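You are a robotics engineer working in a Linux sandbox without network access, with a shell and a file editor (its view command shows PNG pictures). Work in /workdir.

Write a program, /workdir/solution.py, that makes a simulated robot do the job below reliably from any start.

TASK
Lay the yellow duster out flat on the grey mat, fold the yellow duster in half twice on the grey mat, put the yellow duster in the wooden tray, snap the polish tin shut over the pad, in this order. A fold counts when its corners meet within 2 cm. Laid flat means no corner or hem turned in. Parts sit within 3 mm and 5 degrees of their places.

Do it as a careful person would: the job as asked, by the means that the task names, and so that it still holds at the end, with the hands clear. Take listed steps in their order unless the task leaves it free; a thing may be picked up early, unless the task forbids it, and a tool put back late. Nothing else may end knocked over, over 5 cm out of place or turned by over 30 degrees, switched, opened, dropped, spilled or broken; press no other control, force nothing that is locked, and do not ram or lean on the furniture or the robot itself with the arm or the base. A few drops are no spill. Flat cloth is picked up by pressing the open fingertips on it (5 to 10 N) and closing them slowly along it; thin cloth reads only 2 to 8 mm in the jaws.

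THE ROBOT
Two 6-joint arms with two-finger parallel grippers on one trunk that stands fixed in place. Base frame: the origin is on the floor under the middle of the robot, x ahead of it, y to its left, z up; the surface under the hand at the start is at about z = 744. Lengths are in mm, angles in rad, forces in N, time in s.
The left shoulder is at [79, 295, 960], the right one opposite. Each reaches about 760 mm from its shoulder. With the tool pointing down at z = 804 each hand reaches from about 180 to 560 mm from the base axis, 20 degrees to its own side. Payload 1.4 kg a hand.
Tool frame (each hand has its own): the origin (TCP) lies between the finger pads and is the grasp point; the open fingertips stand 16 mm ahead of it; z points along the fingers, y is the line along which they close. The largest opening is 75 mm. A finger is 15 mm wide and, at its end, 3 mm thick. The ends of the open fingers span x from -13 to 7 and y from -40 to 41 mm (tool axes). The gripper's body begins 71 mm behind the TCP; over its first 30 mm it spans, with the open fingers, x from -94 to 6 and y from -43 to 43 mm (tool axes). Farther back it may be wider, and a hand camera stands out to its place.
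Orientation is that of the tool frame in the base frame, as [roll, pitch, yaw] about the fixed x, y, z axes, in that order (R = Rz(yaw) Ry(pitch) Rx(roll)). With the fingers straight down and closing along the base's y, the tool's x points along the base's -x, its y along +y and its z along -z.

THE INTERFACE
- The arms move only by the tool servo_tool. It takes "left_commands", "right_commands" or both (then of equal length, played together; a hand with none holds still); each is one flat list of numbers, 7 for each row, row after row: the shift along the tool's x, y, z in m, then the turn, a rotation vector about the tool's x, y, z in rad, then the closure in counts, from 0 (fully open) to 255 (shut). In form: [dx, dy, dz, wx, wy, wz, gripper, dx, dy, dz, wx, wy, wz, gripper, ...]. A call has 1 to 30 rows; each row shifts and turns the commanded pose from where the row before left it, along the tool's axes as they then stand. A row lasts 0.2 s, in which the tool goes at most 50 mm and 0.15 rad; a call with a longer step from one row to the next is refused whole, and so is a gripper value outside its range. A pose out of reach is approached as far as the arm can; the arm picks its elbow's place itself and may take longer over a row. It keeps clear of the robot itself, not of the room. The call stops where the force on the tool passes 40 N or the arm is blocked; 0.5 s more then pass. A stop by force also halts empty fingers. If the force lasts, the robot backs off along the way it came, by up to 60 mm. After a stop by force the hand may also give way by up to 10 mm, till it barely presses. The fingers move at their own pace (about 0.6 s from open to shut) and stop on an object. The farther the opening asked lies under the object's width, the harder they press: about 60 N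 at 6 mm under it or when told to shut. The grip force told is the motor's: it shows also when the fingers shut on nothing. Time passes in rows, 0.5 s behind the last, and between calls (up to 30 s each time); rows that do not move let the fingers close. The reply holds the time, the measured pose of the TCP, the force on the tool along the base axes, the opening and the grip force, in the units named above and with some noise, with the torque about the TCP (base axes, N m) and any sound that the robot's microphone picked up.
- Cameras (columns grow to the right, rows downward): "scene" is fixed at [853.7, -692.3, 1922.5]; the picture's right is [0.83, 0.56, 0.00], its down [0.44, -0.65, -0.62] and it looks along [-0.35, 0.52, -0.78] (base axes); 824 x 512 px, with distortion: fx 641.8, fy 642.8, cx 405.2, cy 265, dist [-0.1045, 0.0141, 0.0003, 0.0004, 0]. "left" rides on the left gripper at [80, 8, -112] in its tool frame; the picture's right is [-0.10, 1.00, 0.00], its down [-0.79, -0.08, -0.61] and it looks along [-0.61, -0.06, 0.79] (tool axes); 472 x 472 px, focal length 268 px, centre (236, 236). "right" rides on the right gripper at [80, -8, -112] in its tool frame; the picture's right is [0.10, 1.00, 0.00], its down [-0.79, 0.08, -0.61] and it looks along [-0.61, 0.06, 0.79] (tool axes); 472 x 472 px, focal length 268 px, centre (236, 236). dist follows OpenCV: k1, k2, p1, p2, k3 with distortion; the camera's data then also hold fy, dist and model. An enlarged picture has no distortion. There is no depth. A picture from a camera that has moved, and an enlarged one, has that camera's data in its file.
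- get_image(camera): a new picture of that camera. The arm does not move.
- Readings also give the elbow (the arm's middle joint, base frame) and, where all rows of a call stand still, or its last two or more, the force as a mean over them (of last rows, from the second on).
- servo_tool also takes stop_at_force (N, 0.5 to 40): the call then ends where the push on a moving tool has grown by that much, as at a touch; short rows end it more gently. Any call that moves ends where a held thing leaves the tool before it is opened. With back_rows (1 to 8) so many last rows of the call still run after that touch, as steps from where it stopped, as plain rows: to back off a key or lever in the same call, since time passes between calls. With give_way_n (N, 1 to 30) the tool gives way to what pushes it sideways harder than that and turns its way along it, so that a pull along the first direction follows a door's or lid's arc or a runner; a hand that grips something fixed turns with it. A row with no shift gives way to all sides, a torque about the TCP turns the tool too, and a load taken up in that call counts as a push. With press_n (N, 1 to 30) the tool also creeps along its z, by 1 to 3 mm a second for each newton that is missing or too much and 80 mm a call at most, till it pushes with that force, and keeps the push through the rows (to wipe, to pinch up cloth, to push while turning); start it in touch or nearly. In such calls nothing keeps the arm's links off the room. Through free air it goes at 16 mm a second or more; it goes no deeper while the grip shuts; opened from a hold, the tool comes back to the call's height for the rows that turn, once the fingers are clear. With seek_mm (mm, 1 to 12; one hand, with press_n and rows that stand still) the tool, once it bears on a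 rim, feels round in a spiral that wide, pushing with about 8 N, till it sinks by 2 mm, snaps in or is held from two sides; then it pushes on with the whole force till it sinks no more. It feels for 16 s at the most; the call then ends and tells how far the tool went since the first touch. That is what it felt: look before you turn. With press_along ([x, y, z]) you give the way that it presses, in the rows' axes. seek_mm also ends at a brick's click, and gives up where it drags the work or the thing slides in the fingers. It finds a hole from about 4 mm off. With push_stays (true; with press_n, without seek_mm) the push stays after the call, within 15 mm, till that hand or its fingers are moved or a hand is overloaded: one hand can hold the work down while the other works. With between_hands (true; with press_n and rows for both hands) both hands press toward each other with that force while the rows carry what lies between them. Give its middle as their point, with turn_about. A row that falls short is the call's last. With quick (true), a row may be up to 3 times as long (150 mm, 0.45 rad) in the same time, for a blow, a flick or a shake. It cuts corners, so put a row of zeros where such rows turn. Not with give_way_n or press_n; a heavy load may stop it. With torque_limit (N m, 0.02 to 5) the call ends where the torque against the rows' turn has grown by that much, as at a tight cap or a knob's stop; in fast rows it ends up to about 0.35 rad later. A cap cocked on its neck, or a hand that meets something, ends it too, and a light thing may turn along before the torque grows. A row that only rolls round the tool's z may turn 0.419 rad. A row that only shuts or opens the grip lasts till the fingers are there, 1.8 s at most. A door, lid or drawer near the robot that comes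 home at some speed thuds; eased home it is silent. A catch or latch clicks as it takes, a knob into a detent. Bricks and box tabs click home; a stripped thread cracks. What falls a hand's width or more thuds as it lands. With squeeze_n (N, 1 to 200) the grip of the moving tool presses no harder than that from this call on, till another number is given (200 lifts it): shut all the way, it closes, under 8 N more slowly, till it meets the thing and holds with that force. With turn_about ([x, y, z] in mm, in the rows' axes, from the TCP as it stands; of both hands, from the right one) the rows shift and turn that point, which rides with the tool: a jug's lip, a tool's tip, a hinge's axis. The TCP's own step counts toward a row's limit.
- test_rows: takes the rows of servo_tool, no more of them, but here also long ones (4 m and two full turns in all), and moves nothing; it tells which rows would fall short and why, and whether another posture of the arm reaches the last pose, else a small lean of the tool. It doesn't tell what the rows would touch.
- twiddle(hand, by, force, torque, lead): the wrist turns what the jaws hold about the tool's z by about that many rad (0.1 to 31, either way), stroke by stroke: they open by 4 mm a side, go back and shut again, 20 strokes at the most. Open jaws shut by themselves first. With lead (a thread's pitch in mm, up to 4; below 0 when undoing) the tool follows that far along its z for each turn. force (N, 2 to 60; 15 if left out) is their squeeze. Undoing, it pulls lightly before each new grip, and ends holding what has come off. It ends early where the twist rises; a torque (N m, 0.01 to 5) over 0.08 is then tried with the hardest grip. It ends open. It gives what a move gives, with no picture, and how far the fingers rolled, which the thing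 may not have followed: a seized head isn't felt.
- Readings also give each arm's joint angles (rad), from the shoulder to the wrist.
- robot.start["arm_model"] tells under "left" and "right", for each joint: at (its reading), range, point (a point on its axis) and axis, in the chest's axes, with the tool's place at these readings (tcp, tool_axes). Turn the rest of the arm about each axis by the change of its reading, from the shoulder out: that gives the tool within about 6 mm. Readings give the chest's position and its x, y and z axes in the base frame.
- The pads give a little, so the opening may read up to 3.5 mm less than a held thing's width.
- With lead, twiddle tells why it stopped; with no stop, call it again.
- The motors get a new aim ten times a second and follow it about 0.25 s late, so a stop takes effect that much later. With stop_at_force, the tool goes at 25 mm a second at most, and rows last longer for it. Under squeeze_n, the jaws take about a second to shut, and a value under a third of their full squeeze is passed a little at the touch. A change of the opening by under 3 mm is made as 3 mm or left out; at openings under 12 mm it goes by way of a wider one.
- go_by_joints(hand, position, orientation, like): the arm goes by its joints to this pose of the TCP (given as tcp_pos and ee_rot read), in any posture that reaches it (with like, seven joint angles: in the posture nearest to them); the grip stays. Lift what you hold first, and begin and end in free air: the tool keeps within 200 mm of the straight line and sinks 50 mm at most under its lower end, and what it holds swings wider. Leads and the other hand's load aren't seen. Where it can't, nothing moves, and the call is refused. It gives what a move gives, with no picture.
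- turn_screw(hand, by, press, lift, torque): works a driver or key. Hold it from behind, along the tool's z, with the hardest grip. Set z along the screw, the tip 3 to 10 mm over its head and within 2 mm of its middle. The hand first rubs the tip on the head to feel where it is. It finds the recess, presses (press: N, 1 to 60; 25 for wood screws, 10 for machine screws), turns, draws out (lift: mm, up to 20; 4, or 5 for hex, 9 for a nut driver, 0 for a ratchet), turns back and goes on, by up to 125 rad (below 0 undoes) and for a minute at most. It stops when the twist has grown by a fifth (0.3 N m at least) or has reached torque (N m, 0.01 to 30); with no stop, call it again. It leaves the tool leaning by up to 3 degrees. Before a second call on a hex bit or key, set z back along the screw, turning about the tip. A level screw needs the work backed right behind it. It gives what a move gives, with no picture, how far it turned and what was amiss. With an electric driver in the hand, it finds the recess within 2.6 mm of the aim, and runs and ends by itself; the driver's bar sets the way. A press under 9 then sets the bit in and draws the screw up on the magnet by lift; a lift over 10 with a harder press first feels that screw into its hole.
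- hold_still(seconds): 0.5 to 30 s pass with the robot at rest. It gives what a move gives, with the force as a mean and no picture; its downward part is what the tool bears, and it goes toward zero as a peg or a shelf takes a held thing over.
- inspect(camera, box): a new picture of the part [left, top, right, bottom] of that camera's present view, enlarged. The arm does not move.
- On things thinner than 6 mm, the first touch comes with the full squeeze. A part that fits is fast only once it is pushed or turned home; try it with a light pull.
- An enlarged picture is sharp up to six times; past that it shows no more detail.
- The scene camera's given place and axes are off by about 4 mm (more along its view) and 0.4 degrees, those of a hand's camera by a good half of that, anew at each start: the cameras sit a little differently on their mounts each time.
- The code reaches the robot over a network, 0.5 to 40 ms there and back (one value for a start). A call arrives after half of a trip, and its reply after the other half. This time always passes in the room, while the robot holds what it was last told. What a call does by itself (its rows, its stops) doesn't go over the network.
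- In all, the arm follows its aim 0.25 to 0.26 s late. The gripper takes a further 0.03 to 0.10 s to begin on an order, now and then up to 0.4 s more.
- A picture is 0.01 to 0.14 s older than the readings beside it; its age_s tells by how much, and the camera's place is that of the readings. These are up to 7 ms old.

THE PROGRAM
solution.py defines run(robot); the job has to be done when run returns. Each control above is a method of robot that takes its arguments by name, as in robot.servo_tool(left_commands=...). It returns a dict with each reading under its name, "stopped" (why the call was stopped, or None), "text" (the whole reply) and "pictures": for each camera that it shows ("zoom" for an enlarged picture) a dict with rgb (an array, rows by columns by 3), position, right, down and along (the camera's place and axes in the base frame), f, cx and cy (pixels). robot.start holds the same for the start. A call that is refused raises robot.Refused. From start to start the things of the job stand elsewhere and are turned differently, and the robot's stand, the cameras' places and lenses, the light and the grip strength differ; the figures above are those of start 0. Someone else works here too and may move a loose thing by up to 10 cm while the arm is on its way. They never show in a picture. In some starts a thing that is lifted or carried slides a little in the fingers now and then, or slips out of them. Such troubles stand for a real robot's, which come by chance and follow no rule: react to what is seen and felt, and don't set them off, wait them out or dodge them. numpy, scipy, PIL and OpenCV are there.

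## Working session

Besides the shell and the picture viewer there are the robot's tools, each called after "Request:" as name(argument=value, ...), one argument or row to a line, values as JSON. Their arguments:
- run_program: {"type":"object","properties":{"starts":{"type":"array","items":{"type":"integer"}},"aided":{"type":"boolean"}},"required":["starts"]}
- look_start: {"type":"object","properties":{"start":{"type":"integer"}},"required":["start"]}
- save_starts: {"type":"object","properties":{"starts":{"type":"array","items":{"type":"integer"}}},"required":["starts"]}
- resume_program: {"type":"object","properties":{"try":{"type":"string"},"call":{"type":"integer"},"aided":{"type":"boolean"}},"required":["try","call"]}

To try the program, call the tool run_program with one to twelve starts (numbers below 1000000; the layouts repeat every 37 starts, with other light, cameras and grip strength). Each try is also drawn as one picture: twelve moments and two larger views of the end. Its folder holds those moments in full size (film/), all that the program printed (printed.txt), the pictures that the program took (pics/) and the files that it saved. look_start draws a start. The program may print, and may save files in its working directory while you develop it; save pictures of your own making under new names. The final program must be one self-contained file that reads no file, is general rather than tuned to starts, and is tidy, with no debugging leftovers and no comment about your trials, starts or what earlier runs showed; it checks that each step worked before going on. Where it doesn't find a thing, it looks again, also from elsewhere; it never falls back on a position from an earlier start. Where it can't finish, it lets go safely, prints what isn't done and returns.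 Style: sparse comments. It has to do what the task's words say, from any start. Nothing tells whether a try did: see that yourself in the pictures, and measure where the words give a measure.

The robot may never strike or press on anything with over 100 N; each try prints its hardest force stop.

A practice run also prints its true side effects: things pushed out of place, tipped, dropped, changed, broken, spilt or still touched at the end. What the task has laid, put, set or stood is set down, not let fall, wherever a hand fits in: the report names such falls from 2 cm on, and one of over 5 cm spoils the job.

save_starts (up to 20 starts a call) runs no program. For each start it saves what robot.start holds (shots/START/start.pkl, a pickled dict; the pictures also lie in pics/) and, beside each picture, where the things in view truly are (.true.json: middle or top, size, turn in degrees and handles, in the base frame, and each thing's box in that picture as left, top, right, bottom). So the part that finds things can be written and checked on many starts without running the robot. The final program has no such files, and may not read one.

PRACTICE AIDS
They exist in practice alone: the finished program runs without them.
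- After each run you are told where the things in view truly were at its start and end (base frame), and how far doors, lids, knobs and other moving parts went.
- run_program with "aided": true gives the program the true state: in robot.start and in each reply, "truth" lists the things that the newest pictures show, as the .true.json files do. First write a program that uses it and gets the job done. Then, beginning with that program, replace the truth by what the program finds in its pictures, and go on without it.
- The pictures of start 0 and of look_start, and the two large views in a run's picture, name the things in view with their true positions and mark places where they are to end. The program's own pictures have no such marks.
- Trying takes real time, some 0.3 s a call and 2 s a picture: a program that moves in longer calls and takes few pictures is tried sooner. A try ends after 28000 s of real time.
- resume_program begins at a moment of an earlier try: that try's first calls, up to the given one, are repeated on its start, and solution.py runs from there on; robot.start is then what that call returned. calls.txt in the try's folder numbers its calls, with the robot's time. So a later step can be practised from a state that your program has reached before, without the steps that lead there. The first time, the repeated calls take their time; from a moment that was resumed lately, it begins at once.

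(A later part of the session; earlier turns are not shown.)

```bash
cd /workdir; cat src/60_duster.py | head -420
```

```text
# ---------------------------------------------------------------- the duster

NEAR_EDGE, RIGHT_EDGE, FAR_EDGE, LEFT_EDGE = range(4)
TRAY_SIDE, TRAY_INSIDE, TRAY_RIM = 240.0, 226.0, 770.0
PACK_Z = MAT_Z + 8
SIDEWAYS = {LEFT: 1, RIGHT: -1}
FACING = {LEFT: -np.pi / 2, RIGHT: None}


class Duster:
    """Spreading, folding and stowing the duster. Places are in the work frame, which is square with the mat."""

    def __init__(self, bench):
        self.bench, self.rig, self.hands = bench, bench.rig, Hands(bench)
        self.mat_x, self.mat_y = bench.work.local(bench.mat.origin)
        self.near = self.mat_x - MAT_HALF[0]
        self.front = np.clip(290, self.near + 12, self.near + 110)
        self.middle = np.clip(0, self.mat_y - 58, self.mat_y + 58)
        self.chance, self.folded, self.size = np.random.default_rng(0), False, None

    def look(self, *cameras, besides=()):
        bench = self.bench
        views = [bench.scene_view() if camera == SCENE else bench.sighted(camera) for camera in cameras]
        outline = Outline(bench.mat, [*besides, *views])
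        show(self.bench, outline)
        return outline

    def survey(self, x=150):
        spots = {hand: self.bench.work.world((self.front + x, self.middle + 110 * side)) for hand, side in SIDEWAYS.items()}
        self.rig.go({hand: self.bench.overlook(hand, spot) for hand, spot in spots.items()}, rest=1)
        outline = self.look(SCENE, *HANDS)
        if outline.sure.mean() < 0.97 and outline.area > 0.9 * SIDE ** 2:
            hidden = outline.rim[~outline.sure]
            spots = {hand: max(hidden, key=lambda point: side * point[1]) for hand, side in SIDEWAYS.items()}
            hand = min(HANDS, key=lambda hand: norm(spots[hand] - ARM_BASE[hand][:2]))
            self.bench.park(set(HANDS) - {hand})
            self.rig.go({hand: self.bench.overlook(hand, (spots[hand] + outline.centre) / 2 - [70, 0])}, rest=1)
            outline = self.look(SCENE, hand, besides=outline.views)
        return outline

    def approach(self, poses, outline, height=70):
        """Hovers over the poses and makes sure that the duster still lies as it did."""
        if not poses:
            raise Setback('the duster is out of reach')
        self.hands.hover(poses, height)
        close = self.look(SCENE, *poses)
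        if close.strayed(outline) > 12:
            raise Setback('the duster has been moved')
        return close

    def corners_seen(self, camera, *guesses):
        """These corners as the camera sees them now."""
        points = [tip.point for tip in self.look(camera).tips() if tip.angle < 2.1]
        return [min(points + [guess], key=lambda point: 18 if point is guess else norm(point - guess)) for guess in guesses]

    def stance(self, span, y):
        """The hands side by side, each turned as the line between them is, as far as its wrist allows."""
        rig, work = self.rig, self.bench.work
        turned = wrap(work.yaw + np.pi / 2 - heading(rig.tip(LEFT) - rig.tip(RIGHT)))
        stance = {}
        for hand, side in SIDEWAYS.items():
            ahead = bearing(hand, work.world((380, y + side * span / 2)))
            azimuth = np.clip(attitude(hand, *rig.pose(hand))[2] + turned, max(ahead, 0) - 1.6, min(ahead, 0) + 1.6)
            stance[hand] = vec(0, side * span / 2), tool(azimuth)
        return stance

    def square_stance(self, span):
        """The hands side by side, closing across the line between them."""
        rig, yaw = self.rig, self.bench.work.yaw
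        return {hand: (vec(0, side * span / 2), tool(yaw + np.pi / 2 * np.sign(wrap(attitude(hand, *rig.pose(hand))[2] - yaw))))
                for hand, side in SIDEWAYS.items()}

    # spreading

    def spread(self, rounds):
        """Hangs the duster from its nearest tips and trails it over the mat until a whole hem shows, then lays it out."""
        lays, spans = 0, [0]
        for count in range(rounds):
            try:
                outline = self.survey()
                if self.bench.mat.local(outline.centre)[1] > MAT_HALF[1] + 25:
                    self.retrieve(outline)
                    continue
                if self.folded:
                    self.folded = False
                    self.unfold(outline)
                    continue
                if lays:
                    outline = self.tidy(outline)
                    if self.lies_flat(outline):
                        return outline
                note('SURVEY', *flatness(self, outline))
                tips = [tip for tip in outline.tips() if self.bench.on_mat(tip.point + 15 * tip.inward, (4, 6))]
                hem = self.near_hem(outline, tips) if lays < 2 else None
                lays = lays + 1 if hem else 0
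                if hem:
                    self.lay_out(hem, outline)
                    continue
                pair = self.choose_pair(outline, tips, 0.03 * min(max(count - 4, 0), 8), 1.75 if spans[-1] or not count else 0)
                spans.append(norm(pair[LEFT][0].point - pair[RIGHT][0].point) if pair else 0)
                if len(spans) > 3 and np.ptp(spans[-3:]) < 40 and max(spans[-3:]) < SIDE - 20:
                    spans[-1] = 0
                if spans[-1]:
                    self.take_tips(pair, outline)
                    self.trail()
                else:
                    self.fetch(outline, tips, high=count > 0)
            except Setback as setback:
                note('SETBACK', setback)
                self.hands.give_back()
        raise Setback('the duster does not lie flat')

    def lies_flat(self, outline):
        shape = Rectangle(outline, self.bench.work)
        return shape.dent < 13 and shape.misfit(SIDE, SIDE) < 12 and self.bench.on_mat(shape.corners, -4)

    def tidy(self, outline):
        """Pats down the far corners of a duster that is nearly flat, and smooths its near hem."""
        for attempt in range(4):
            shape = Rectangle(outline, self.bench.work)
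            if outline.area < 0.9 * SIDE ** 2 or shape.dent > 36:
                break
            note('SURVEY', *flatness(self, outline))
            middle, along = shape.middle(FAR_EDGE)
            side, depth = Frame(middle, heading(along)).local(outline.rim).T
            slack = np.where((depth > 270) & (abs(side) < 160) & outline.sure, SIDE - depth, 0)
            curled = {hand: index for hand, index in zip(HANDS, (3, 2))
                      if not attempt or attempt < 2 and outline.distance(shape.corners[index]) > 9}
            if slack.max() < 9 and not curled:
                break
            for hand, index in curled.items():
                self.pat_corner(hand, shape.corners[index], shape.inward(index))
            if slack.max() >= 9:
                point = outline.rim[slack.argmax()]
                hand = LEFT if point[1] > -60 else RIGHT
                note('SMOOTH', hand, float(slack.max()), point)
                self.bench.park(set(HANDS) - {hand})
                self.hands.smooth(hand, point, across(along), min(slack.max() + 8, 34))
            outline = self.survey()
        return outline

    def pat_corner(self, hand, corner, inward):
        out, ahead = -unit(inward.sum(0)), bearing(hand, corner)
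        R = self.hands.prodding(hand, corner, (ahead, ahead + SIDEWAYS[hand] * np.pi / 2))
        note('PAT', hand, corner, R is not None and np.degrees(attitude(hand, corner, R)))
        if R is not None:
            self.rig.go({hand: [(at(corner - 45 * out, MAT_Z + height), R, closure(2)) for height in (150, 70)]}, rest=1)
            self.hands.pat(hand, self.look(hand).corner(corner, inward), out, R)
            peek(self.rig, hand, 'patted', at(corner, 750), half=60)
            self.bench.park([hand])

    def near_hem(self, outline, tips):
        """Each hand's corner, if a whole hem lies straight on the near side."""
        work = self.bench.work
        for left, right in itertools.permutations([tip for tip in tips if tip.angle < 2.2], 2):
            line = right.point - left.point
            hem = Frame(left.point, heading(line))
            along, back = hem.local(outline.rim).T
            front = (along > 20) & (along < norm(line) - 20) & (back < 60)
            if abs(norm(line) - SIDE + 10) < 26 and hem.y @ work.x > 0.8 and front.any() and abs(back[front]).max() < 24:
                sides = along[(back > 30) & (back < 70)]
                if len(sides) and abs(sides.min()) < 24 and abs(sides.max() - norm(line)) < 24:
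                    return {hand: outline.corner(tip.point, np.array([side * hem.x, hem.y]))
                            for tip, (hand, side) in zip((left, right), SIDEWAYS.items())}
        return None

    def take_hem(self, corners, outline, near=True):
        """Pinches the top layer's near or far hem at each hand's corner."""
        hands, along = self.hands, unit(corners[RIGHT] - corners[LEFT])
        edges = {hand: np.array([side * along, across(along if near else -along)]) for hand, side in SIDEWAYS.items()}

        def pinch(hand, outline):
            return hem_pinch(outline.corner(corners[hand], edges[hand]), *edges[hand], FACING[hand])

        self.approach(hands.poses_for({hand: pinch(hand, outline) for hand in HANDS}), outline)
        for hand in HANDS:
            hands.grasp(hand, lambda _: pinch(hand, self.look(hand)))
        hands.lift(HANDS, 60)

    def lay_out(self, corners, outline):
        """Flings the duster out by its near corners and draws it onto the mat."""
        hands, front, y = self.hands, self.front, self.middle
        note('LAY out')
        self.take_hem(corners, outline)
        stance = self.square_stance(SIDE - 2 * HEM_INSET + 13)
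        hands.carry(stance, [(500, y, 365)], rest=3)
        snap(self, 'taut')
        fling = ((590, 370), (675, 370), (715, 355), (680, 285), (600, 195), (front + 190, 130))
        hands.carry(stance, [(x, y, height) for x, height in fling], quick=True)
        hands.carry(stance, [(front + HEM_BITE + x, y, height) for x, height in ((26, 50), (-4, 22), (8, 6))], step=40)
        hands.smooth_out()

    def choose_pair(self, outline, tips, whim, least):
        """The two tips that most likely are neighbouring corners and that the hands can take together."""
        ahead = outline.rim @ self.bench.work.x

        def worth(tip):
            x = tip.point @ self.bench.work.x
            return tip.quality + min(ahead.max() - x, 220) / 400 + 0.3 * (x < ahead.min() + 25) * (tip.angle < 2.3)

        def merit(left, right):
            return (worth(left) + worth(right) + 0.7 * (left.link(right) + right.link(left))
                    + np.interp(norm(left.point - right.point), (170, 340, 420), (0, 0.3, -0.2)) + self.chance.normal(0, whim))

        def uncrossed(left, right):
            forward, aside = left.point - right.point
            return np.hypot(forward, aside) > 170 and aside > (60 if forward < 0 else -0.15 * forward)

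        pairs = [(merit(*pair), *pair) for pair in itertools.permutations(tips, 2) if uncrossed(*pair)]
        for score, left, right in sorted(pairs, key=lambda pair: -pair[0])[:20]:
            for others in ((right.point, left.point), (None, None)):
                choice = dict(zip(HANDS, zip((left, right), others)))
                if score > least and self.hands.poses_for({hand: tip_pinch(*aim) for hand, aim in choice.items()}):
                    note('LAY pair', round(score, 2), left.point, right.point, 'q', float(left.quality), float(right.quality), 'links', float(left.link(right)), float(right.link(left)), others[0] is not None)
                    return choice
        return None

    def take_tips(self, choice, outline):
        """Pinches each hand's (tip, other point) where a close look shows it."""
        close = self.approach(self.hands.poses_for({hand: tip_pinch(*aim) for hand, aim in choice.items()}), outline)
        for hand, (tip, other) in choice.items():
            def aim(attempt):
                tips = (self.look(SCENE, hand) if attempt else close).tips()
                seen = min(tips + [tip], key=lambda found: norm(found.point - tip.point) + 25 * (found is tip))
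                seen.quality = tip.quality
                pinch = tip_pinch(seen, other if attempt < 2 else None)
                return pinch if self.hands.pose_for(hand, pinch) else tip_pinch(tip, other)

            self.hands.grasp(hand, aim)
        self.hands.lift(choice, 70)

    def trail(self):
        """Hangs the duster from both hands and draws it away over the mat, so that its free corners lie nearest."""
        hands = self.hands
        span = hands.span()
        y = min(self.middle, self.mat_y + 215 - span / 2)
        hands.carry(self.stance(span - 5, y), [(480, y, 380)])
        span = hands.stretch(430)
        snap(self, 'taut')
        y, hem = min(self.middle, self.mat_y + 205 - span / 2), max(self.front + 20, 335)
        stance, stops = self.stance(span, y), np.array([(-75, 385), (-60, 335), (100, 215), (275, 135), (285, 14)])
        hands.carry(stance, [(hem + x, y, height) for x, height in stops])
        ahead, aside = self.bench.work.local(self.look(SCENE, *HANDS).rim).T
        length, over = hem + 285 - ahead.min(), aside[ahead < ahead.min() + 120].max() - self.mat_y - MAT_HALF[1]
        note('TRAILED', float(length), float(over))
        if length < 210 or over > 0:
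            stops = np.maximum(np.vstack([(240, 330), stops]) * np.clip(length + 70, 180, 350) / 350, [-60, 14])
            hands.carry(stance, [(hem + x, y - np.clip(over + 30, 0, 100), height) for x, height in stops])
        hands.let_go(HANDS)

    def fetch(self, outline, tips, high):
        """Draws the duster across the mat by one tip, to where both hands can get at it."""
        rig, hands, work = self.rig, self.hands, self.bench.work
        goal = work.world((max(self.front, 330) + 130, self.middle - 20))
        way = unit(goal - outline.centre) if norm(goal - outline.centre) > 40 else -work.y
        aims = [(hand, tip) for tip in tips or outline.tips() for hand in HANDS if hands.pose_for(hand, tip_pinch(tip))]
        if not aims:
            raise Setback('the duster is out of reach')
        if high:
            hand, tip = max(aims, key=lambda aim: aim[1].quality + 0.2 * (aim[0] == RIGHT) - aim[1].point[0] / 500
                            + self.chance.normal(0, 0.1))
        else:
            hand, tip = max(aims, key=lambda aim: aim[1].point @ way + 60 * ((aim[0] == RIGHT) == (way[1] < 0)))
        note('FETCH', hand, high, tip.point)
        self.bench.park(set(HANDS) - {hand})
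        self.take_tips({hand: (tip, None)}, outline)
        if high:
            return self.hang(hand)
        end = self.bench.mat.local(rig.tip(hand)[:2] + goal - outline.centre + 80 * way)
        end = self.bench.mat.world(np.clip(end, -190, 190))
        end[0] = np.clip(end[0], 340, 580)
        rig.go({hand: [(at(end, MAT_Z + height), None, None) for height in (70, 12)]})
        hands.let_go([hand])

    def hang(self, hand):
        """Hangs the duster from one hand and trails it across the mat."""
        x, side = max(self.front + 50, 350), -SIDEWAYS[hand]
        stops = [(x + 60, 0, 400), (x, 150, 400), (x + 50, -40, 200), (x + 130, -190, 70), (x + 140, -200, 12)]
        self.hands.carry({hand: (vec(0, 0), tool(0))}, [(x, self.mat_y + side * y, height) for x, y, height in stops])
        self.hands.let_go([hand])

    def unfold(self, outline):
        """Opens a fold that went wrong, by its top layer."""
        shape = Rectangle(outline, self.bench.work)
        note('UNFOLD', shape.lengths, float(shape.dent))
        if shape.width > SIDE - 30 and shape.dent < 40:
            self.take_hem({LEFT: shape.corners[3], RIGHT: shape.corners[2]}, outline, near=False)
            return self.trail()
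        corner = min(outline.rim, key=lambda point: norm(point - shape.corners[2]))
        self.take_top(RIGHT, even_pinch(corner + 50 * unit(outline.centre - corner), shape.inward(2)[1]), outline)
        self.hang(RIGHT)

    def take_top(self, hand, pinch, outline):
        self.bench.park(set(HANDS) - {hand})
        self.approach(self.hands.poses_for({hand: pinch}), outline, 90)
        self.hands.grasp(hand, lambda _: pinch)
        self.hands.lift([hand], 70)

    def retrieve(self, outline):
        """Lifts the duster out of the tray by its top layer and trails it onto the mat."""
        work, tray = self.bench.work, self.find_tray()
        points = outline.points[::7]
        room = np.minimum([outline.distance(point) for point in points], abs(abs(tray.local(points)).max(1) - TRAY_INSIDE / 2))
        spot = min(points[room > min(room.max(), 50) - 5], key=lambda point: point @ (work.y - work.x / 2))
        note('RETRIEVE', spot, float(room.max()))
        self.take_top(LEFT, even_pinch(spot, work.y), outline)
        (x, y), near = work.local(spot), max(self.front, 330) + 110
        stops = [(x, y - 20, 200), (near, y - 70, 420), (near, self.mat_y + 130, 420), (near, self.mat_y + 90, 200),
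                 (near, self.mat_y - 40, 70), (near, self.mat_y - 50, 14)]
        self.hands.carry({LEFT: (vec(0, 0), tool(work.yaw))}, stops)
        self.hands.let_go([LEFT])
        self.folded = False

    # folding

    def fold_once(self, outline):
        """Lifts the duster by the middles of its sides and trails both halves away from the crease."""
        hands, work = self.hands, self.bench.work
        flat = Rectangle(outline, work)
        note('FLAT', *flatness(self, outline))
        self.flat = true('yellow duster') #dev
        corner_shots(self, flat.corners, 'flat') #dev
        sides = {LEFT: flat.corners[[0, 3]], RIGHT: flat.corners[[1, 2]]}

        def pinch(hand, near, far):
            out = unit(near - far)
            return even_pinch((near + far) / 2 + SIDEWAYS[hand] * 12 * across(out), out, FACING[hand])

        self.approach(hands.poses_for({hand: pinch(hand, *sides[hand]) for hand in HANDS}), outline, 140)
        for hand in HANDS:
            hands.grasp(hand, lambda _: pinch(hand, *self.corners_seen(hand, *sides[hand])))
        hands.lift(HANDS, 200)
        stance = self.square_stance(SIDE - 2 * 12 + 5)
        crease, y = max(self.near + 16, 300), np.clip(-205, self.mat_y - 62, self.mat_y + 62)
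        hands.carry(stance, [(crease + 280, y, 200)], rest=3)
        snap(self, 'half')
        stops = [(265, 160), (205, 130), (60, 40), (30, 16), (16, 7)]
        hands.carry(stance, [(crease + x, y, height) for x, height in stops], step=36)
        hands.let_go(HANDS, 30, 14)
        self.folded = True
        outline = self.survey(crease + 85 - self.front)
        strip = Rectangle(outline, work)
        corner_shots(self, strip.corners[2:], 'strip') #dev
        note('STRIP', 'lengths', strip.lengths, 'dent', float(strip.dent), 'flat was', flat.lengths, measure())
        if strip.dent > 14 or abs(strip.lengths - [flat.width, flat.depth / 2] * 2).max() > 14:
            raise Setback('the first fold is not neat')
        return outline

    def fold_twice(self, outline):
        """Takes the strip's left corners, draws it toward them and lays them on its right corners."""
        rig, hands, work = self.rig, self.hands, self.bench.work
        strip = Rectangle(outline, work)
        frame = Frame((0, 0), strip.yaw)

        bite = 29
        layers(self.flat)

        def pinch(hand, corner):
            if hand == LEFT:
                return Pinch(corner + frame.world((18, -23)), toward(strip.yaw + 2.21), 41, play=0.2, facing=strip.yaw - 2.5, thickness=3)
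            return Pinch(corner + frame.world((-17, -bite)), toward(strip.yaw + 1.72), bite + 10, play=0.05, facing=strip.yaw + 0.15, thickness=3)

        def take(hand, index):
            hands.grasp(hand, lambda _: pinch(hand, self.look(SCENE, hand).corner(strip.corners[index], strip.inward(index))))

        def held(*attitudes):
            return {hand: from_attitude(vec(*work.world((x, y)), work.yaw + azimuth)) for hand, (x, y, azimuth) in zip(HANDS, attitudes)}

        def carry(tips, attitudes, stops):
            hands.carry({hand: (work.local(tips[hand]), attitudes[hand]) for hand in tips}, stops, step=36, rest=2)

        raised, low = held((-0.5, -0.56, -2.3), (0.9, -0.15, 0.3)), held((-0.45, -0.4, -2.75), (0.9, -0.1, 0.15))
        rig.go({RIGHT: (at(work.world(work.local(strip.centre) + [0, -150]), MAT_Z + 260), tool(work.yaw), None)})
        self.approach(hands.poses_for({LEFT: pinch(LEFT, strip.corners[0])}), outline, 75)
        take(LEFT, 0)
        rig.go({LEFT: (rig.tip(LEFT) + 10 * UP, raised[LEFT], None)})
        self.approach(hands.poses_for({RIGHT: pinch(RIGHT, strip.corners[3])}), outline, 75)
        for attempt in range(3):
            take(RIGHT, 3)
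            peek(rig, RIGHT, 'nip')
            tips = {hand: rig.tip(hand)[:2] for hand in HANDS}
            if self.peels_both(frame):
                break
        else:
            raise Setback('the fingers do not catch both layers')
        note('CLEAR', clearance({hand: rig.pose(hand) for hand in HANDS}))
        drag = min(self.mat_y + 240, 30) - work.local(strip.centre)[1]
        tips[LEFT] = tips[LEFT] + 10 * frame.y
        carry(tips, raised, [(0, -70, 90), (0, drag / 2 - 85, 220), (0, drag - 133, 220), (0, drag - 150, 165)])
        note('CLEAR', clearance({hand: rig.pose(hand) for hand in HANDS}))
        ends, frame = self.look(SCENE).right_end(strip.yaw, strip.depth)
        note('ENDS guessed', (strip.corners[[1, 2]] + drag * work.y).ravel(), 'seen', np.ravel(ends), 57.3 * (frame.yaw - strip.yaw), measure())
        tips = {hand: end + frame.world(inset) for hand, end, inset in zip(HANDS, ends, ((14, 24), (-23, bite - 1)))}
        carry(tips, low, [(0, 125, 115), (0, 75, 60)])
        shift = self.look(RIGHT).corner(ends[1], np.array([-frame.x, frame.y])) - ends[1]
        note('ENDS shift', shift, measure())
        tips = {hand: tip + shift for hand, tip in tips.items()}
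        carry(tips, low, [(0, 45, 26), (0, 0, 15)])
        rig.settle({hand: (at(tips[hand], MAT_Z + 14), None, None) for hand in HANDS})
        peek(rig, RIGHT, 'laid', half=130)
        rig.move({LEFT: [(rig.tip(LEFT) - at(10 * frame.y, -2), None, closure(22)), (rig.tip(LEFT) - at(30 * frame.y, -8), None, None)]}, rows=3)
        hands.withdraw([LEFT])
        self.pin(ends[1] + shift + frame.world((-45, strip.width / 2)), frame)
        rig.move({RIGHT: [(rig.tip(RIGHT) + 3 * UP, None, closure(16)), (rig.tip(RIGHT) - at(40 * frame.y, -5), None, None)]}, rows=3)
        self.iron(ends[1] + shift, frame)
        self.bench.park([LEFT])
        self.size = vec(strip.width / 2, strip.depth)
        self.trim(RIGHT, ends[1] + shift, frame, 3, 14)
        self.bench.park([RIGHT])
        self.seen_folded()

    def seen_folded(self):
        """The outline of the duster, which has to lie twice folded on the mat."""
        self.rig.go({LEFT: self.bench.overlook(LEFT, self.look(SCENE).centre, 360)}, rest=1)
        outline = self.look(LEFT)
        pack = Rectangle(outline, self.bench.work)
        note('PACK', 'lengths', pack.lengths, 'dent', float(pack.dent), 'size', self.size, measure())
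        if pack.dent > 16 or abs(pack.lengths - [*self.size] * 2).max() > 18:
            raise Setback('the second fold is not neat')
        return outline
```

```bash
cd /workdir; cat src/60_duster.py | sed -n 420,603p
```

```text
        return outline

    def peels_both(self, frame):
        """Peels the held end back; if a layer stays on the mat, the right hand puts its corner down again."""
        rig, hands = self.rig, self.hands
        tips = {hand: rig.tip(hand)[:2] for hand in HANDS}

        def lead(*stops):
            rig.go({hand: [(at(tip + y * frame.y, MAT_Z + height), None, None) for y, height in stops]
                    for hand, tip in tips.items()}, step=30, rest=1)

        lead((-22, 28), (-65, 50))
        view = rig.look(RIGHT)
        bared = Grid(Frame(rig.tip(RIGHT)[:2] + frame.world((5, 55)), frame.yaw), 18, 2).level(MAT_Z + 2)
        left = np.nanmean(view.sample(view.yellow(), bared))
        marked(view, bared, f'peel {left:.2f}')
        if left < 0.15 and hands.holds(RIGHT):
            return True
        lead((-20, 32), (5, 18), (3, 8))
        hands.let_go([RIGHT], 30, 14)
        return False

    def pin(self, crease, frame):
        """Presses the left hand's fingertips on the folded duster just inside its crease."""
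        rig, R = self.rig, from_attitude(at(-0.15 * frame.x, frame.yaw))
        rig.go({LEFT: [(at(rig.tip(LEFT), MAT_Z + 100), None, closure(2)), (at(crease, MAT_Z + 90), R, None)]}, rest=1)
        along, beyond = Frame(crease, frame.yaw).local(self.look(LEFT).rim).T
        edge = beyond[(abs(along) < 25) & (abs(beyond) < 25)]
        note('PIN', float(np.median(edge)) if len(edge) else None, clearance({hand: rig.pose(hand) for hand in HANDS}))
        spot = crease + frame.y * ((np.median(edge) if len(edge) else 0) - 15)
        rig.go({LEFT: [(at(spot, MAT_Z + height), R, None) for height in (50, 18)]}, step=30)
        self.bench.touch(LEFT)
        self.bench.press(LEFT, force=22, push_stays=True)

    def iron(self, corner, frame):
        """Strokes the corners of the pinned duster flat."""
        rig, bench = self.rig, self.bench
        R, start = from_attitude(vec(*frame.world((0.4, -0.2)), frame.yaw + 0.1)), at(corner + frame.world((-13, 55)), MAT_Z)
        rig.go({RIGHT: [(rig.tip(RIGHT) + 40 * UP, None, None), (start + 55 * UP, R, closure(4)), (start + 16 * UP, R, None)]}, step=30)
        note('CLEAR', clearance({hand: rig.pose(hand) for hand in HANDS}))
        bench.touch(RIGHT, 4)
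        pin = rig.tip(LEFT) #dev
        bench.press(RIGHT, (rig.tip(RIGHT) - at(80 * frame.y, 0), None, None), rows=10, force=4)
        note('IRON', rig.tip(RIGHT) - start, rig.force(RIGHT), rig.force(LEFT), rig.tip(LEFT) - pin)
        rig.go({RIGHT: (rig.tip(RIGHT) + 60 * UP, None, None)})
        rig.go({LEFT: [(rig.tip(LEFT) + height * UP, None, None) for height in (14, 90)]}, step=14)

    def glimpse(self, hand, corner, frame):
        """The outline's corner, how far inward of it the top layer's lies, and how far the lower layers' far edge."""
        rig, inward = self.rig, np.array([-frame.x, frame.y])
        pose = self.bench.peering(hand, frame, at(corner + (20, 15) @ inward, PACK_Z))
        rig.go({hand: [(at(rig.tip(hand), max(rig.tip(hand)[2], pose[0][2])), None, None), pose]}, rest=1)
        view = self.bench.sighted(hand)
        outline = Outline(self.bench.mat, [view], z=PACK_Z - 2)
        corner = outline.corner(outline.corner(corner, inward, 40), inward)
        around = [at(corner + spot @ inward, PACK_Z) for spot in itertools.product((-20, 70), repeat=2)]
        close = rig.look(hand, rig.window(view, around))
        DBG.clear() #dev
        y = top_edge(close, corner + 6 * inward[0], *inward, PACK_Z)
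        x = top_edge(close, corner + (y + 5) * inward[1], *inward[::-1], PACK_Z)
        keeps(self, hand, [view, close], Frame(corner, frame.yaw), (x, y))
        return corner, vec(x, y), far_edge(close, corner + 4 * inward[1], inward[0], PACK_Z - 3) if y > 9 else 0

    def trim(self, hand, corner, frame, tugs, slack):
        """Makes sure that the top layer's corner lies on the others, with so many tugs at the most."""
        inward = np.array([-frame.x, frame.y])
        for left in reversed(range(tugs + 1)):
            corner, top, bared = self.glimpse(hand, corner, frame)
            offset = top - (bared, min(top[1], 4))
            L = layers() #dev
            note('TRIM', hand, left, *([] if L is None else (L[1:] - L[0]).round().astype(int).tolist()), 'top', top, 'bared', float(bared), 'corner', corner, measure())
            if norm(offset) < slack:
                return
            if left:
                self.tug(hand, corner, inward, top, -offset @ inward)
        raise Setback('the corners do not meet')

    def tug(self, hand, corner, inward, top, shift):
        """Pinches the top layer, whose corner lies so far inward of the outline's, and shifts it."""
        rig, hands = self.rig, self.hands

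        def pinch(corner):
            options = [Pinch(corner + (top + (inset, 41)) @ inward, -inward[1], 28, play=0.3) for inset in (35, 45, 55, 65)]
            return next((option for option in options if hands.pose_for(hand, option)), options[0])

        poses = hands.poses_for({hand: pinch(corner)})
        if not poses:
            raise Setback('the duster is out of reach')
        hands.hover(poses, 70)
        hands.grasp(hand, lambda _: pinch(self.look(hand).corner(corner, inward)))
        start = rig.tip(hand)
        rig.go({hand: [(start + at(share * shift, height), None, None) for share, height in ((0, 18), (1, 18), (1, 4))]}, step=12)
        note('TUG', shift, rig.tip(hand) - start, rig.gap(hand))
        hands.let_go([hand], 30, 14)

    # stowing

    def find_tray(self):
        bench, rig = self.bench, self.rig
        for spot in ((0, 400), (-60, 330), (40, 470)):
            rig.go({LEFT: bench.overlook(LEFT, bench.mat.world(spot), 440)}, rest=1)
            tray = self.tray_in([bench.sighted(LEFT), bench.scene_view()])
            if tray:
                return tray
        raise Setback('the wooden tray is not in sight')

    def tray_in(self, views):
        """The tray's frame, or None. The walls that face the last camera widen its outline."""
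        try:
            outline = Outline(Frame(self.bench.mat.world((0, 300)), self.bench.mat.yaw), views, View.wooden, TRAY_RIM - 3, 3)
        except Setback:
            return None
        shape = Rectangle(outline, self.bench.work)
        tray, excess = Frame(shape.centre, shape.yaw), vec(shape.depth, shape.width) - TRAY_SIDE
        note('TRAY', shape.centre, shape.lengths, float(shape.dent), tray.world(-np.sign(tray.local(views[-1].position)) * excess / 2), (true('wooden tray') or {}).get('centre'))
        if shape.lengths.min() < TRAY_SIDE - 15 or excess.max() > 40 or shape.dent > 25:
            return None
        return Frame(tray.world(-np.sign(tray.local(views[-1].position)) * np.maximum(excess, 0) / 2 * (len(views) < 2)), tray.yaw)

    def take_pack(self):
        """The right hand stands the crease up and the left one takes all layers by their faces; tells where."""
        rig, hands = self.rig, self.hands
        outline = self.seen_folded()
        pack = Rectangle(outline, self.bench.work)
        crease = Frame(pack.corners[0], pack.yaw)

        def pose(x, y, height, lean):
            return at(crease.world((x, y)), MAT_Z + height), from_attitude(at(lean * crease.x, crease.yaw))

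        def pinch(attempt):
            return Pinch(crease.world((29, -22 - 3 * attempt)), crease.y, 31 + 3 * attempt, play=0.1, gentle=True)

        rig.go({LEFT: (*pose(95, 150, 190, -0.3), closure(68))})
        close = self.approach(hands.poses_for({RIGHT: pinch(0)}), outline)
        crease = Frame(close.corner(crease.origin, pack.inward(0)), pack.yaw)
        hands.grasp(RIGHT, pinch)
        rise = [(*pose(29, y, height, lean), None) for y, height, lean in ((-28, 24, 0.3), (-42, 41, 0.7), (-55, 48, 1.05))]
        rig.go({RIGHT: rise}, step=15, rest=1)
        hands.confirm([RIGHT])
        thickness = hands.clamp(LEFT, *pose(95, -56, 12, -0.25), crease.y)
        note('CLAMP', thickness, rig.gap(LEFT), rig.gap(RIGHT), clearance({hand: rig.pose(hand) for hand in HANDS}), measure())
        held = thickness > 3.4
        if not held:
            hands.let_go([LEFT], 60)
            rig.go({RIGHT: rise[1::-1]}, step=15)
        hands.let_go([RIGHT], 16)
        self.bench.park([RIGHT])
        if not held:
            raise Setback('the fingers do not catch all layers')
        return vec(95 - pack.depth / 2, pack.width / 2 - 56)

    def stow(self):
        """Trails the folded duster over the tray's rim."""
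        rig, hands = self.rig, self.hands
        tray = self.find_tray()
        x, end = tried(3, self.take_pack, hands.give_back)
        seen = self.tray_in([self.bench.scene_view()])
        if seen and norm(seen.origin - tray.origin) > 14:
            tray = seen
        lag, start = tray.local(rig.tip(LEFT)) - (x, 0)
        stops = [(0.8, start + 25, 22), (0.35, -185, 38), (-0.15, -150, 46), (-0.1, -100, 50), (-0.05, -60, 45), (0, -20, 32),
                 (0, 15, 24), (0, end + 4, 14)]
        rig.go({LEFT: [(at(tray.world((x + share * lag, max(y, start))), MAT_Z + height), tool(tray.yaw), None)
                       for share, y, height in stops]}, step=24)
        hands.confirm([LEFT])
        hands.let_go([LEFT], 56, 20)
        pack = self.stowed(tray)
        self.trim(LEFT, pack.corners[2], Frame((0, 0), pack.yaw), 0, 19)

    def stowed(self, tray):
        """The folded duster's shape, which has to lie within the tray."""
        self.rig.go({LEFT: self.bench.overlook(LEFT, tray.origin, 380)}, rest=1)
        outline = self.look(LEFT)
        tray = self.tray_in(outline.views) or tray
        pack = Rectangle(outline, tray)
        note('STOWED', 'lengths', pack.lengths, 'dent', float(pack.dent), 'reach', tray.local(outline.rim).min(0), tray.local(outline.rim).max(0), 'yaw', 57.3 * (pack.yaw - tray.yaw), 'size', self.size, measure())
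        closeup(self, outline)
        if abs(tray.local(outline.rim)).max() > TRAY_SIDE / 2 + 3:
            raise Setback('the duster does not lie within the tray')
        if pack.dent > 20 or abs(pack.lengths - [*self.size] * 2).max() > 30:
            raise Setback('the duster has come out of its folds')
        return pack
```

```bash
cd /workdir; cat src/50_hands.py
```

```text
# ---------------------------------------------------------------- pinching and carrying cloth

class Pinch:
    """Where the inner fingertip bears, the way to the outer one and the gap between them.

    The inner fingertip stays in its place as they close, unless the pinch is even.
    """

    def __init__(self, inner, out, gap, even=False, play=0.45, facing=None, thickness=0, gentle=False):
        self.out, self.gap, self.play, self.facing = out, gap, play, facing
        self.thickness, self.gentle = thickness, gentle
        self.centre = inner + out * gap / 2
        self.slide = 0 if even else gap / 2


def tip_pinch(tip, other=None):
    """A corner is pinched along the hem that leads to the other point; any other tip across the rim."""
    if other is None or tip.quality < 0.55:
        return Pinch(tip.point + 38 * tip.inward, -tip.inward, 44)
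    sign = 1 if across(tip.inward) @ (other - tip.point) > 0 else -1
    along, side = (toward(heading(tip.inward) + way * sign * tip.angle / 2) for way in (1, -1))
    return Pinch(tip.point + 8 * side + 32 * along, -along, 40)


def hem_pinch(corner, along, back, facing):
    """A pinch across the hem that runs along from a corner, with both fingertips on the cloth."""
    return Pinch(corner + HEM_INSET * along + HEM_BITE * back, -back, 42, play=0.15, facing=facing)


def even_pinch(centre, out, facing=None, gap=40):
    return Pinch(centre - out * gap / 2, out, gap, even=True, facing=facing)


HEM_INSET, HEM_BITE = 10.0, 51.0


class Hands:
    """The two hands at work on cloth."""

    def __init__(self, bench):
        self.bench, self.rig = bench, bench.rig
        self.outer, self.bite = {}, {}
        self.force = 12

    def pose_for(self, hand, pinch, near=None):
        """A pose with both fingertips on the mat, or None."""
        rig, tip = self.rig, at(pinch.centre, MAT_Z)
        square = heading(pinch.out) + np.pi / 2
        near = next(azimuth for azimuth in (near, pinch.facing, bearing(hand, tip) / 2) if azimuth is not None)

        def cost(flip, swing, tilt):
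            return 1.5 * abs(swing) + abs(tilt - 0.05) + 0.5 * abs(wrap(square + flip + swing - near))

        options = itertools.product((0, np.pi), np.linspace(-pinch.play, pinch.play, 7), np.arange(-0.5, 0.66, 0.05))
        for flip, swing, tilt in sorted(options, key=lambda option: cost(*option)):
            R = tool(square + flip + swing, tilt)
            if rig.reaches(hand, tip, R) and rig.reaches(hand, tip + 60 * UP, R, 0.02) and self.bench.clears(tip, R):
                return tip + at(toward(square + flip + swing), 0) * np.clip(40 * tilt - 3, -8, 4), R
        return None

    def poses_for(self, pinches):
        """A pose for each hand's pinch, or None if the hands cannot take them together."""
        poses = {hand: self.pose_for(hand, pinch) for hand, pinch in pinches.items()}
        return poses if all(poses.values()) and (len(poses) < 2 or clearance(poses) > 55) else None

    def hover(self, poses, height):
        self.rig.go({hand: [(tip + max(height, 130) * UP, R, OPEN), (tip + height * UP, R, OPEN)]
                     for hand, (tip, R) in poses.items()}, rest=1)

    def holds(self, hand):
        return self.rig.grip[hand] > 250 and self.rig.gap(hand) > 1.0

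    def uneven(self, hand, about=np.zeros(3)):
        """From -1 to 1, which fingertip bears the load."""
        rig = self.rig
        R, force = rig.pose(hand)[1], rig.force(hand)
        torque = 1000 * rig.torque(hand) - np.cross(R @ about, force)
        return torque @ R[:, 0] / max(force[2], 6) / (rig.gap(hand) / 2 + 3)

    def level(self, hand, force=8):
        """Rocks the hand until both fingertips bear alike."""
        last = 0
        for _ in range(5):
            R, uneven = self.rig.pose(hand)[1], self.uneven(hand)
            note('   uneven', float(uneven), 'slope', float(57.3 * R[2, 1]), 'outer', float(-self.outer[hand] * uneven), float(-57.3 * self.outer[hand] * R[2, 1]))
            if abs(uneven) < 0.5:
                return
            crossed = last * uneven < 0
            rock = np.sign(uneven) * (0.011 if crossed else 0.022)
            self.bench.press(hand, (None, R @ turn([rock, 0, 0]), None), rows=2, force=force)
            if crossed:
                return
            last = uneven

    def sloped(self, hand, R, thickness, gap):
        """R, rocked so that the outer fingertip is on the mat while the inner one is on the cloth."""
        return R @ turn([self.outer[hand] * np.clip(thickness / (gap + 3), -0.2, 0.2), 0, 0])

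    def gather(self, hand, thickness):
        """Closes in steps, rocking and moving the hand so that the inner fingertip pins the layers and stays put."""
        rig = self.rig
        (start, R), wide, out, lead = rig.pose(hand), rig.gap(hand), self.outward(hand), 3.0
        R = self.sloped(hand, R, -thickness, wide)
        for gap in (*np.linspace(wide, 13, 4)[1:], 0):
            lag = (wide - max(gap, 4)) / 2 + (rig.tip(hand) - start) @ out
            turned = self.sloped(hand, R, thickness, (gap + rig.gap(hand)) / 2)
            self.bench.press(hand, [(rig.tip(hand) - lead * out, turned, None),
                                    (rig.tip(hand) - (lead + lag) * out, None, closure(gap))], rows=2, force=self.force)
            lag = (wide - rig.gap(hand)) / 2 + (rig.tip(hand) - start) @ out
            uneven = self.uneven(hand, TIP)
            note('   gather', rig.gap(hand), 'lead', float(lead), 'lag', float(lag), 'slope', float(-57.3 * self.outer[hand] * rig.pose(hand)[1][2, 1]), 'outer', float(-self.outer[hand] * uneven))
            R = R @ turn([0.012 * np.clip(uneven - 0.2 * self.outer[hand], -1, 1), 0, 0])
            lead = np.clip(lead + 0.5 * lag, 0, 6)

    def alight(self, hand, pinch, pose):
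        """Sets the open fingertips down."""
        tip, R = pose
        self.outer[hand], self.bite[hand] = np.sign(R[:2, 1] @ pinch.out), pinch.gap
        for height in (30, 6):
            self.rig.move({hand: (tip + height * UP, self.sloped(hand, R, pinch.thickness, pinch.gap), closure(pinch.gap))}, step=30)
        self.bench.touch(hand, self.force if pinch.thickness else 8)

    def nip(self, hand, pinch, pose):
        """Presses the open fingertips on the cloth and closes them along it."""
        rig = self.rig
        tip, R = pose
        self.alight(hand, pinch, pose)
        err = rig.tip(hand) - tip #dev
        self.level(hand, self.force if pinch.thickness else 8)
        if pinch.thickness:
            self.gather(hand, pinch.thickness)
        else:
            self.bench.press(hand, (rig.tip(hand) - self.outward(hand) * pinch.slide, None, SHUT), rows=7)
        for _ in range(2):
            if rig.grip[hand] < SHUT:
                self.bench.press(hand, (None, None, SHUT), rows=3)
        if rig.grip[hand] < SHUT or rig.gap(hand) > 4:
            rig.move({hand: (None, None, SHUT)})
        note('NIP', hand, '=>', rig.gap(hand), 'at', tip[:2], 'err', err, 'att', attitude(hand, tip, R) * 57.3)
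        return self.holds(hand)

    def peck(self, hand, pinch, pose):
        """Takes a bulging crease without dragging the top layer toward it."""
        self.alight(hand, pinch, pose)
        start, out = self.rig.tip(hand), self.outward(hand)
        for gap, relief in ((pinch.gap, 4), (20, 0), (10, 0), (0, 0)):
            goal = at(start - ((pinch.gap - gap) / 2 + 3) * out, self.rig.tip(hand)[2] + relief)
            self.rig.move({hand: (goal, None, closure(gap))}, rows=3)
            note('   peck', self.rig.gap(hand), float((pinch.gap - self.rig.gap(hand)) / 2 + (self.rig.tip(hand) - start) @ out), self.rig.force(hand))
        self.rig.move({hand: (None, None, SHUT)})
        note('NIP', hand, 'peck =>', self.rig.gap(hand), measure())
        return self.holds(hand)

    def clamp(self, hand, tip, R, out):
        """Comes down over a standing edge and shuts on its faces; tells how thick it is."""
        rig = self.rig
        self.outer[hand] = np.sign(R[:2, 1] @ out)
        rig.go({hand: [(tip - back * R[:, 2], R, None) for back in (110, 70)]})
        rig.go({hand: (tip, R, None)}, step=25)
        rig.settle({hand: (tip, R, None)})
        peek(rig, hand, 'down', half=150)
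        rig.move({hand: (None, None, SHUT)}, rows=6, squeeze_n=15)
        thickness = rig.gap(hand)
        rig.move({hand: (None, None, SHUT)}, squeeze_n=200)
        return thickness

    def grasp(self, hand, aim):
        """From the hover, pinches where aim(attempt) sees fit, until the cloth is caught."""
        rig = self.rig
        hover = rig.pose(hand)
        for attempt in range(3):
            pinch = aim(attempt)
            pose = self.pose_for(hand, pinch, attitude(hand, *hover)[2])
            if pose is None:
                break
            if (self.peck if pinch.gentle else self.nip)(hand, pinch, pose):
                return
            rig.move({hand: [(rig.tip(hand) + 20 * UP, None, None), (*hover, OPEN)]}, rest=1)
        raise Setback('the fingers do not catch the duster')

    def lift(self, hands, height):
        self.rig.go({hand: (at(self.rig.tip(hand), MAT_Z + height), None, None) for hand in hands})
        self.confirm(hands)

    def confirm(self, hands):
        if not all(map(self.holds, hands)):
            raise Setback('the duster slipped out of the fingers')

    def span(self):
        return norm(self.rig.tip(LEFT) - self.rig.tip(RIGHT))

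    def stretch(self, most, step=26):
        """Draws the hands apart until the cloth is taut; tells their distance."""
        rig = self.rig
        for _ in range(16):
            self.confirm(HANDS)
            apart = unit(rig.tip(RIGHT) - rig.tip(LEFT))
            pull = (rig.force(LEFT) - rig.force(RIGHT)) @ apart / 2
            if pull > 3 or self.span() > most:
                break
            size = step if pull < 1.5 else step / 2
            rig.move({hand: (rig.tip(hand) + share * size * apart, None, None)
                      for hand, share in zip(HANDS, (-0.35, 0.65))})
        note('stretch', self.span(), float(pull))
        return self.span() - min(3 * max(pull, 0), 14)

    def carry(self, stance, stops, **options):
        """Takes the hands through (x, y, height) in the work frame; stance holds each one's (offset, R)."""
        work = self.bench.work
        self.rig.go({hand: [(at(work.world(vec(x, y) + offset), MAT_Z + height), R, None) for x, y, height in stops]
                     for hand, (offset, R) in stance.items()}, **options)
        self.confirm(stance)

    def outward(self, hand):
        return at(unit(self.rig.pose(hand)[1][:2, 1]), 0) * self.outer[hand]

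    def withdraw(self, hands):
        rig = self.rig
        rig.move({hand: (rig.tip(hand) - 80 * rig.pose(hand)[1][:, 2], None, None) for hand in hands})

    def let_go(self, hands, gap=36, shift=0):
        """Opens just above the table; with a shift, the outer fingertip gives way to the cloth."""
        rig = self.rig
        rig.move({hand: (rig.tip(hand) + shift * self.outward(hand), None, closure(gap)) for hand in hands}, rows=3)
        self.withdraw(hands)

    def smooth_out(self):
        """Opens while pressing, so that the outer fingertips draw the pinched ridge flat."""
        rig = self.rig
        for hand in HANDS:
            self.bench.touch(hand, 6)
        rig.move({hand: (rig.tip(hand) + (self.bite[hand] / 2 + 12) * self.outward(hand), None, closure(self.bite[hand] + 4))
                  for hand in HANDS}, rows=7, press_n=6)
        self.withdraw(HANDS)

    def smooth(self, hand, point, out, slack):
        """Sets the fingertips on both sides of a pleat by the rim and spreads them."""
        rig = self.rig
        pinch = Pinch(point - 48 * out, out, 40, play=0.3)
        pose = self.pose_for(hand, pinch)
        if pose:
            self.hover({hand: pose}, 60)
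            self.alight(hand, pinch, pose)
            self.level(hand)
            self.bench.press(hand, (rig.tip(hand) + slack / 2 * self.outward(hand), None, closure(40 + slack)), rows=6)
            rig.move({hand: (rig.tip(hand) + 90 * UP, None, None)})

    def prodding(self, hand, point, azimuths):
        """The steepest way for the shut fingers to touch the point, or None."""
        tip = at(point, MAT_Z)
        ways = [self.rig.leaned(hand, tip, tool(azimuth)) for azimuth in azimuths]
        return next((R for R in ways if self.rig.reaches(hand, tip, R) and self.bench.clears(tip, R)), None)

    def pat(self, hand, point, out, R):
        """Combs a curled corner outward and presses it down."""
        rig = self.rig
        start = point - 52 * out
        rig.go({hand: [(at(start, MAT_Z + height), R, closure(2)) for height in (50, 14)]}, step=30)
        level = self.bench.touch(hand, 5)
        rig.settle({hand: (at(start, level + 7), R, None)})
        rig.move({hand: (at(point - 22 * out, level + 6), R, None)}, step=12)
        note('   comb', rig.tip(hand) - at(point, level), rig.force(hand))
        rig.move({hand: (at(point + 3 * out, level + 5), R, None)}, step=12)
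        note('   comb', rig.tip(hand) - at(point, level), rig.force(hand))
        rig.move({hand: [(rig.tip(hand) + 20 * UP, R, None), (at(point - 10 * out, level + 20), R, None), (at(point - 10 * out, level + 8), R, None)]})
        self.bench.touch(hand, 8)
        self.bench.press(hand, (rig.tip(hand) + at(8 * out, 0), None, None), rows=2)
        rig.move({hand: [(rig.tip(hand) + height * UP, None, None) for height in (15, 90)]})

    def give_back(self):
        """Lowers whatever cloth is still held onto the mat, and lets go."""
        rig = self.rig
        holding = [hand for hand in HANDS if self.holds(hand)]
        for hand in set(HANDS) - set(holding):
            rig.move({hand: (None, None, closure(max(rig.gap(hand), 30)))})
            self.bench.park([hand])
        if holding:
            middle = np.mean([rig.tip(hand) for hand in holding], axis=0)
            place = at(self.bench.mat.world(np.clip(self.bench.mat.local(middle), -60, 60)), middle[2])
            place[0] = np.clip(place[0], 380, 520)
            if middle[2] < MAT_Z + 25:
                place = middle
            over = {hand: rig.tip(hand) + place - middle for hand in holding}
            rig.move({hand: [(tip, None, None), (at(tip, MAT_Z + 12), None, None)] for hand, tip in over.items()})
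            self.let_go(holding)
```

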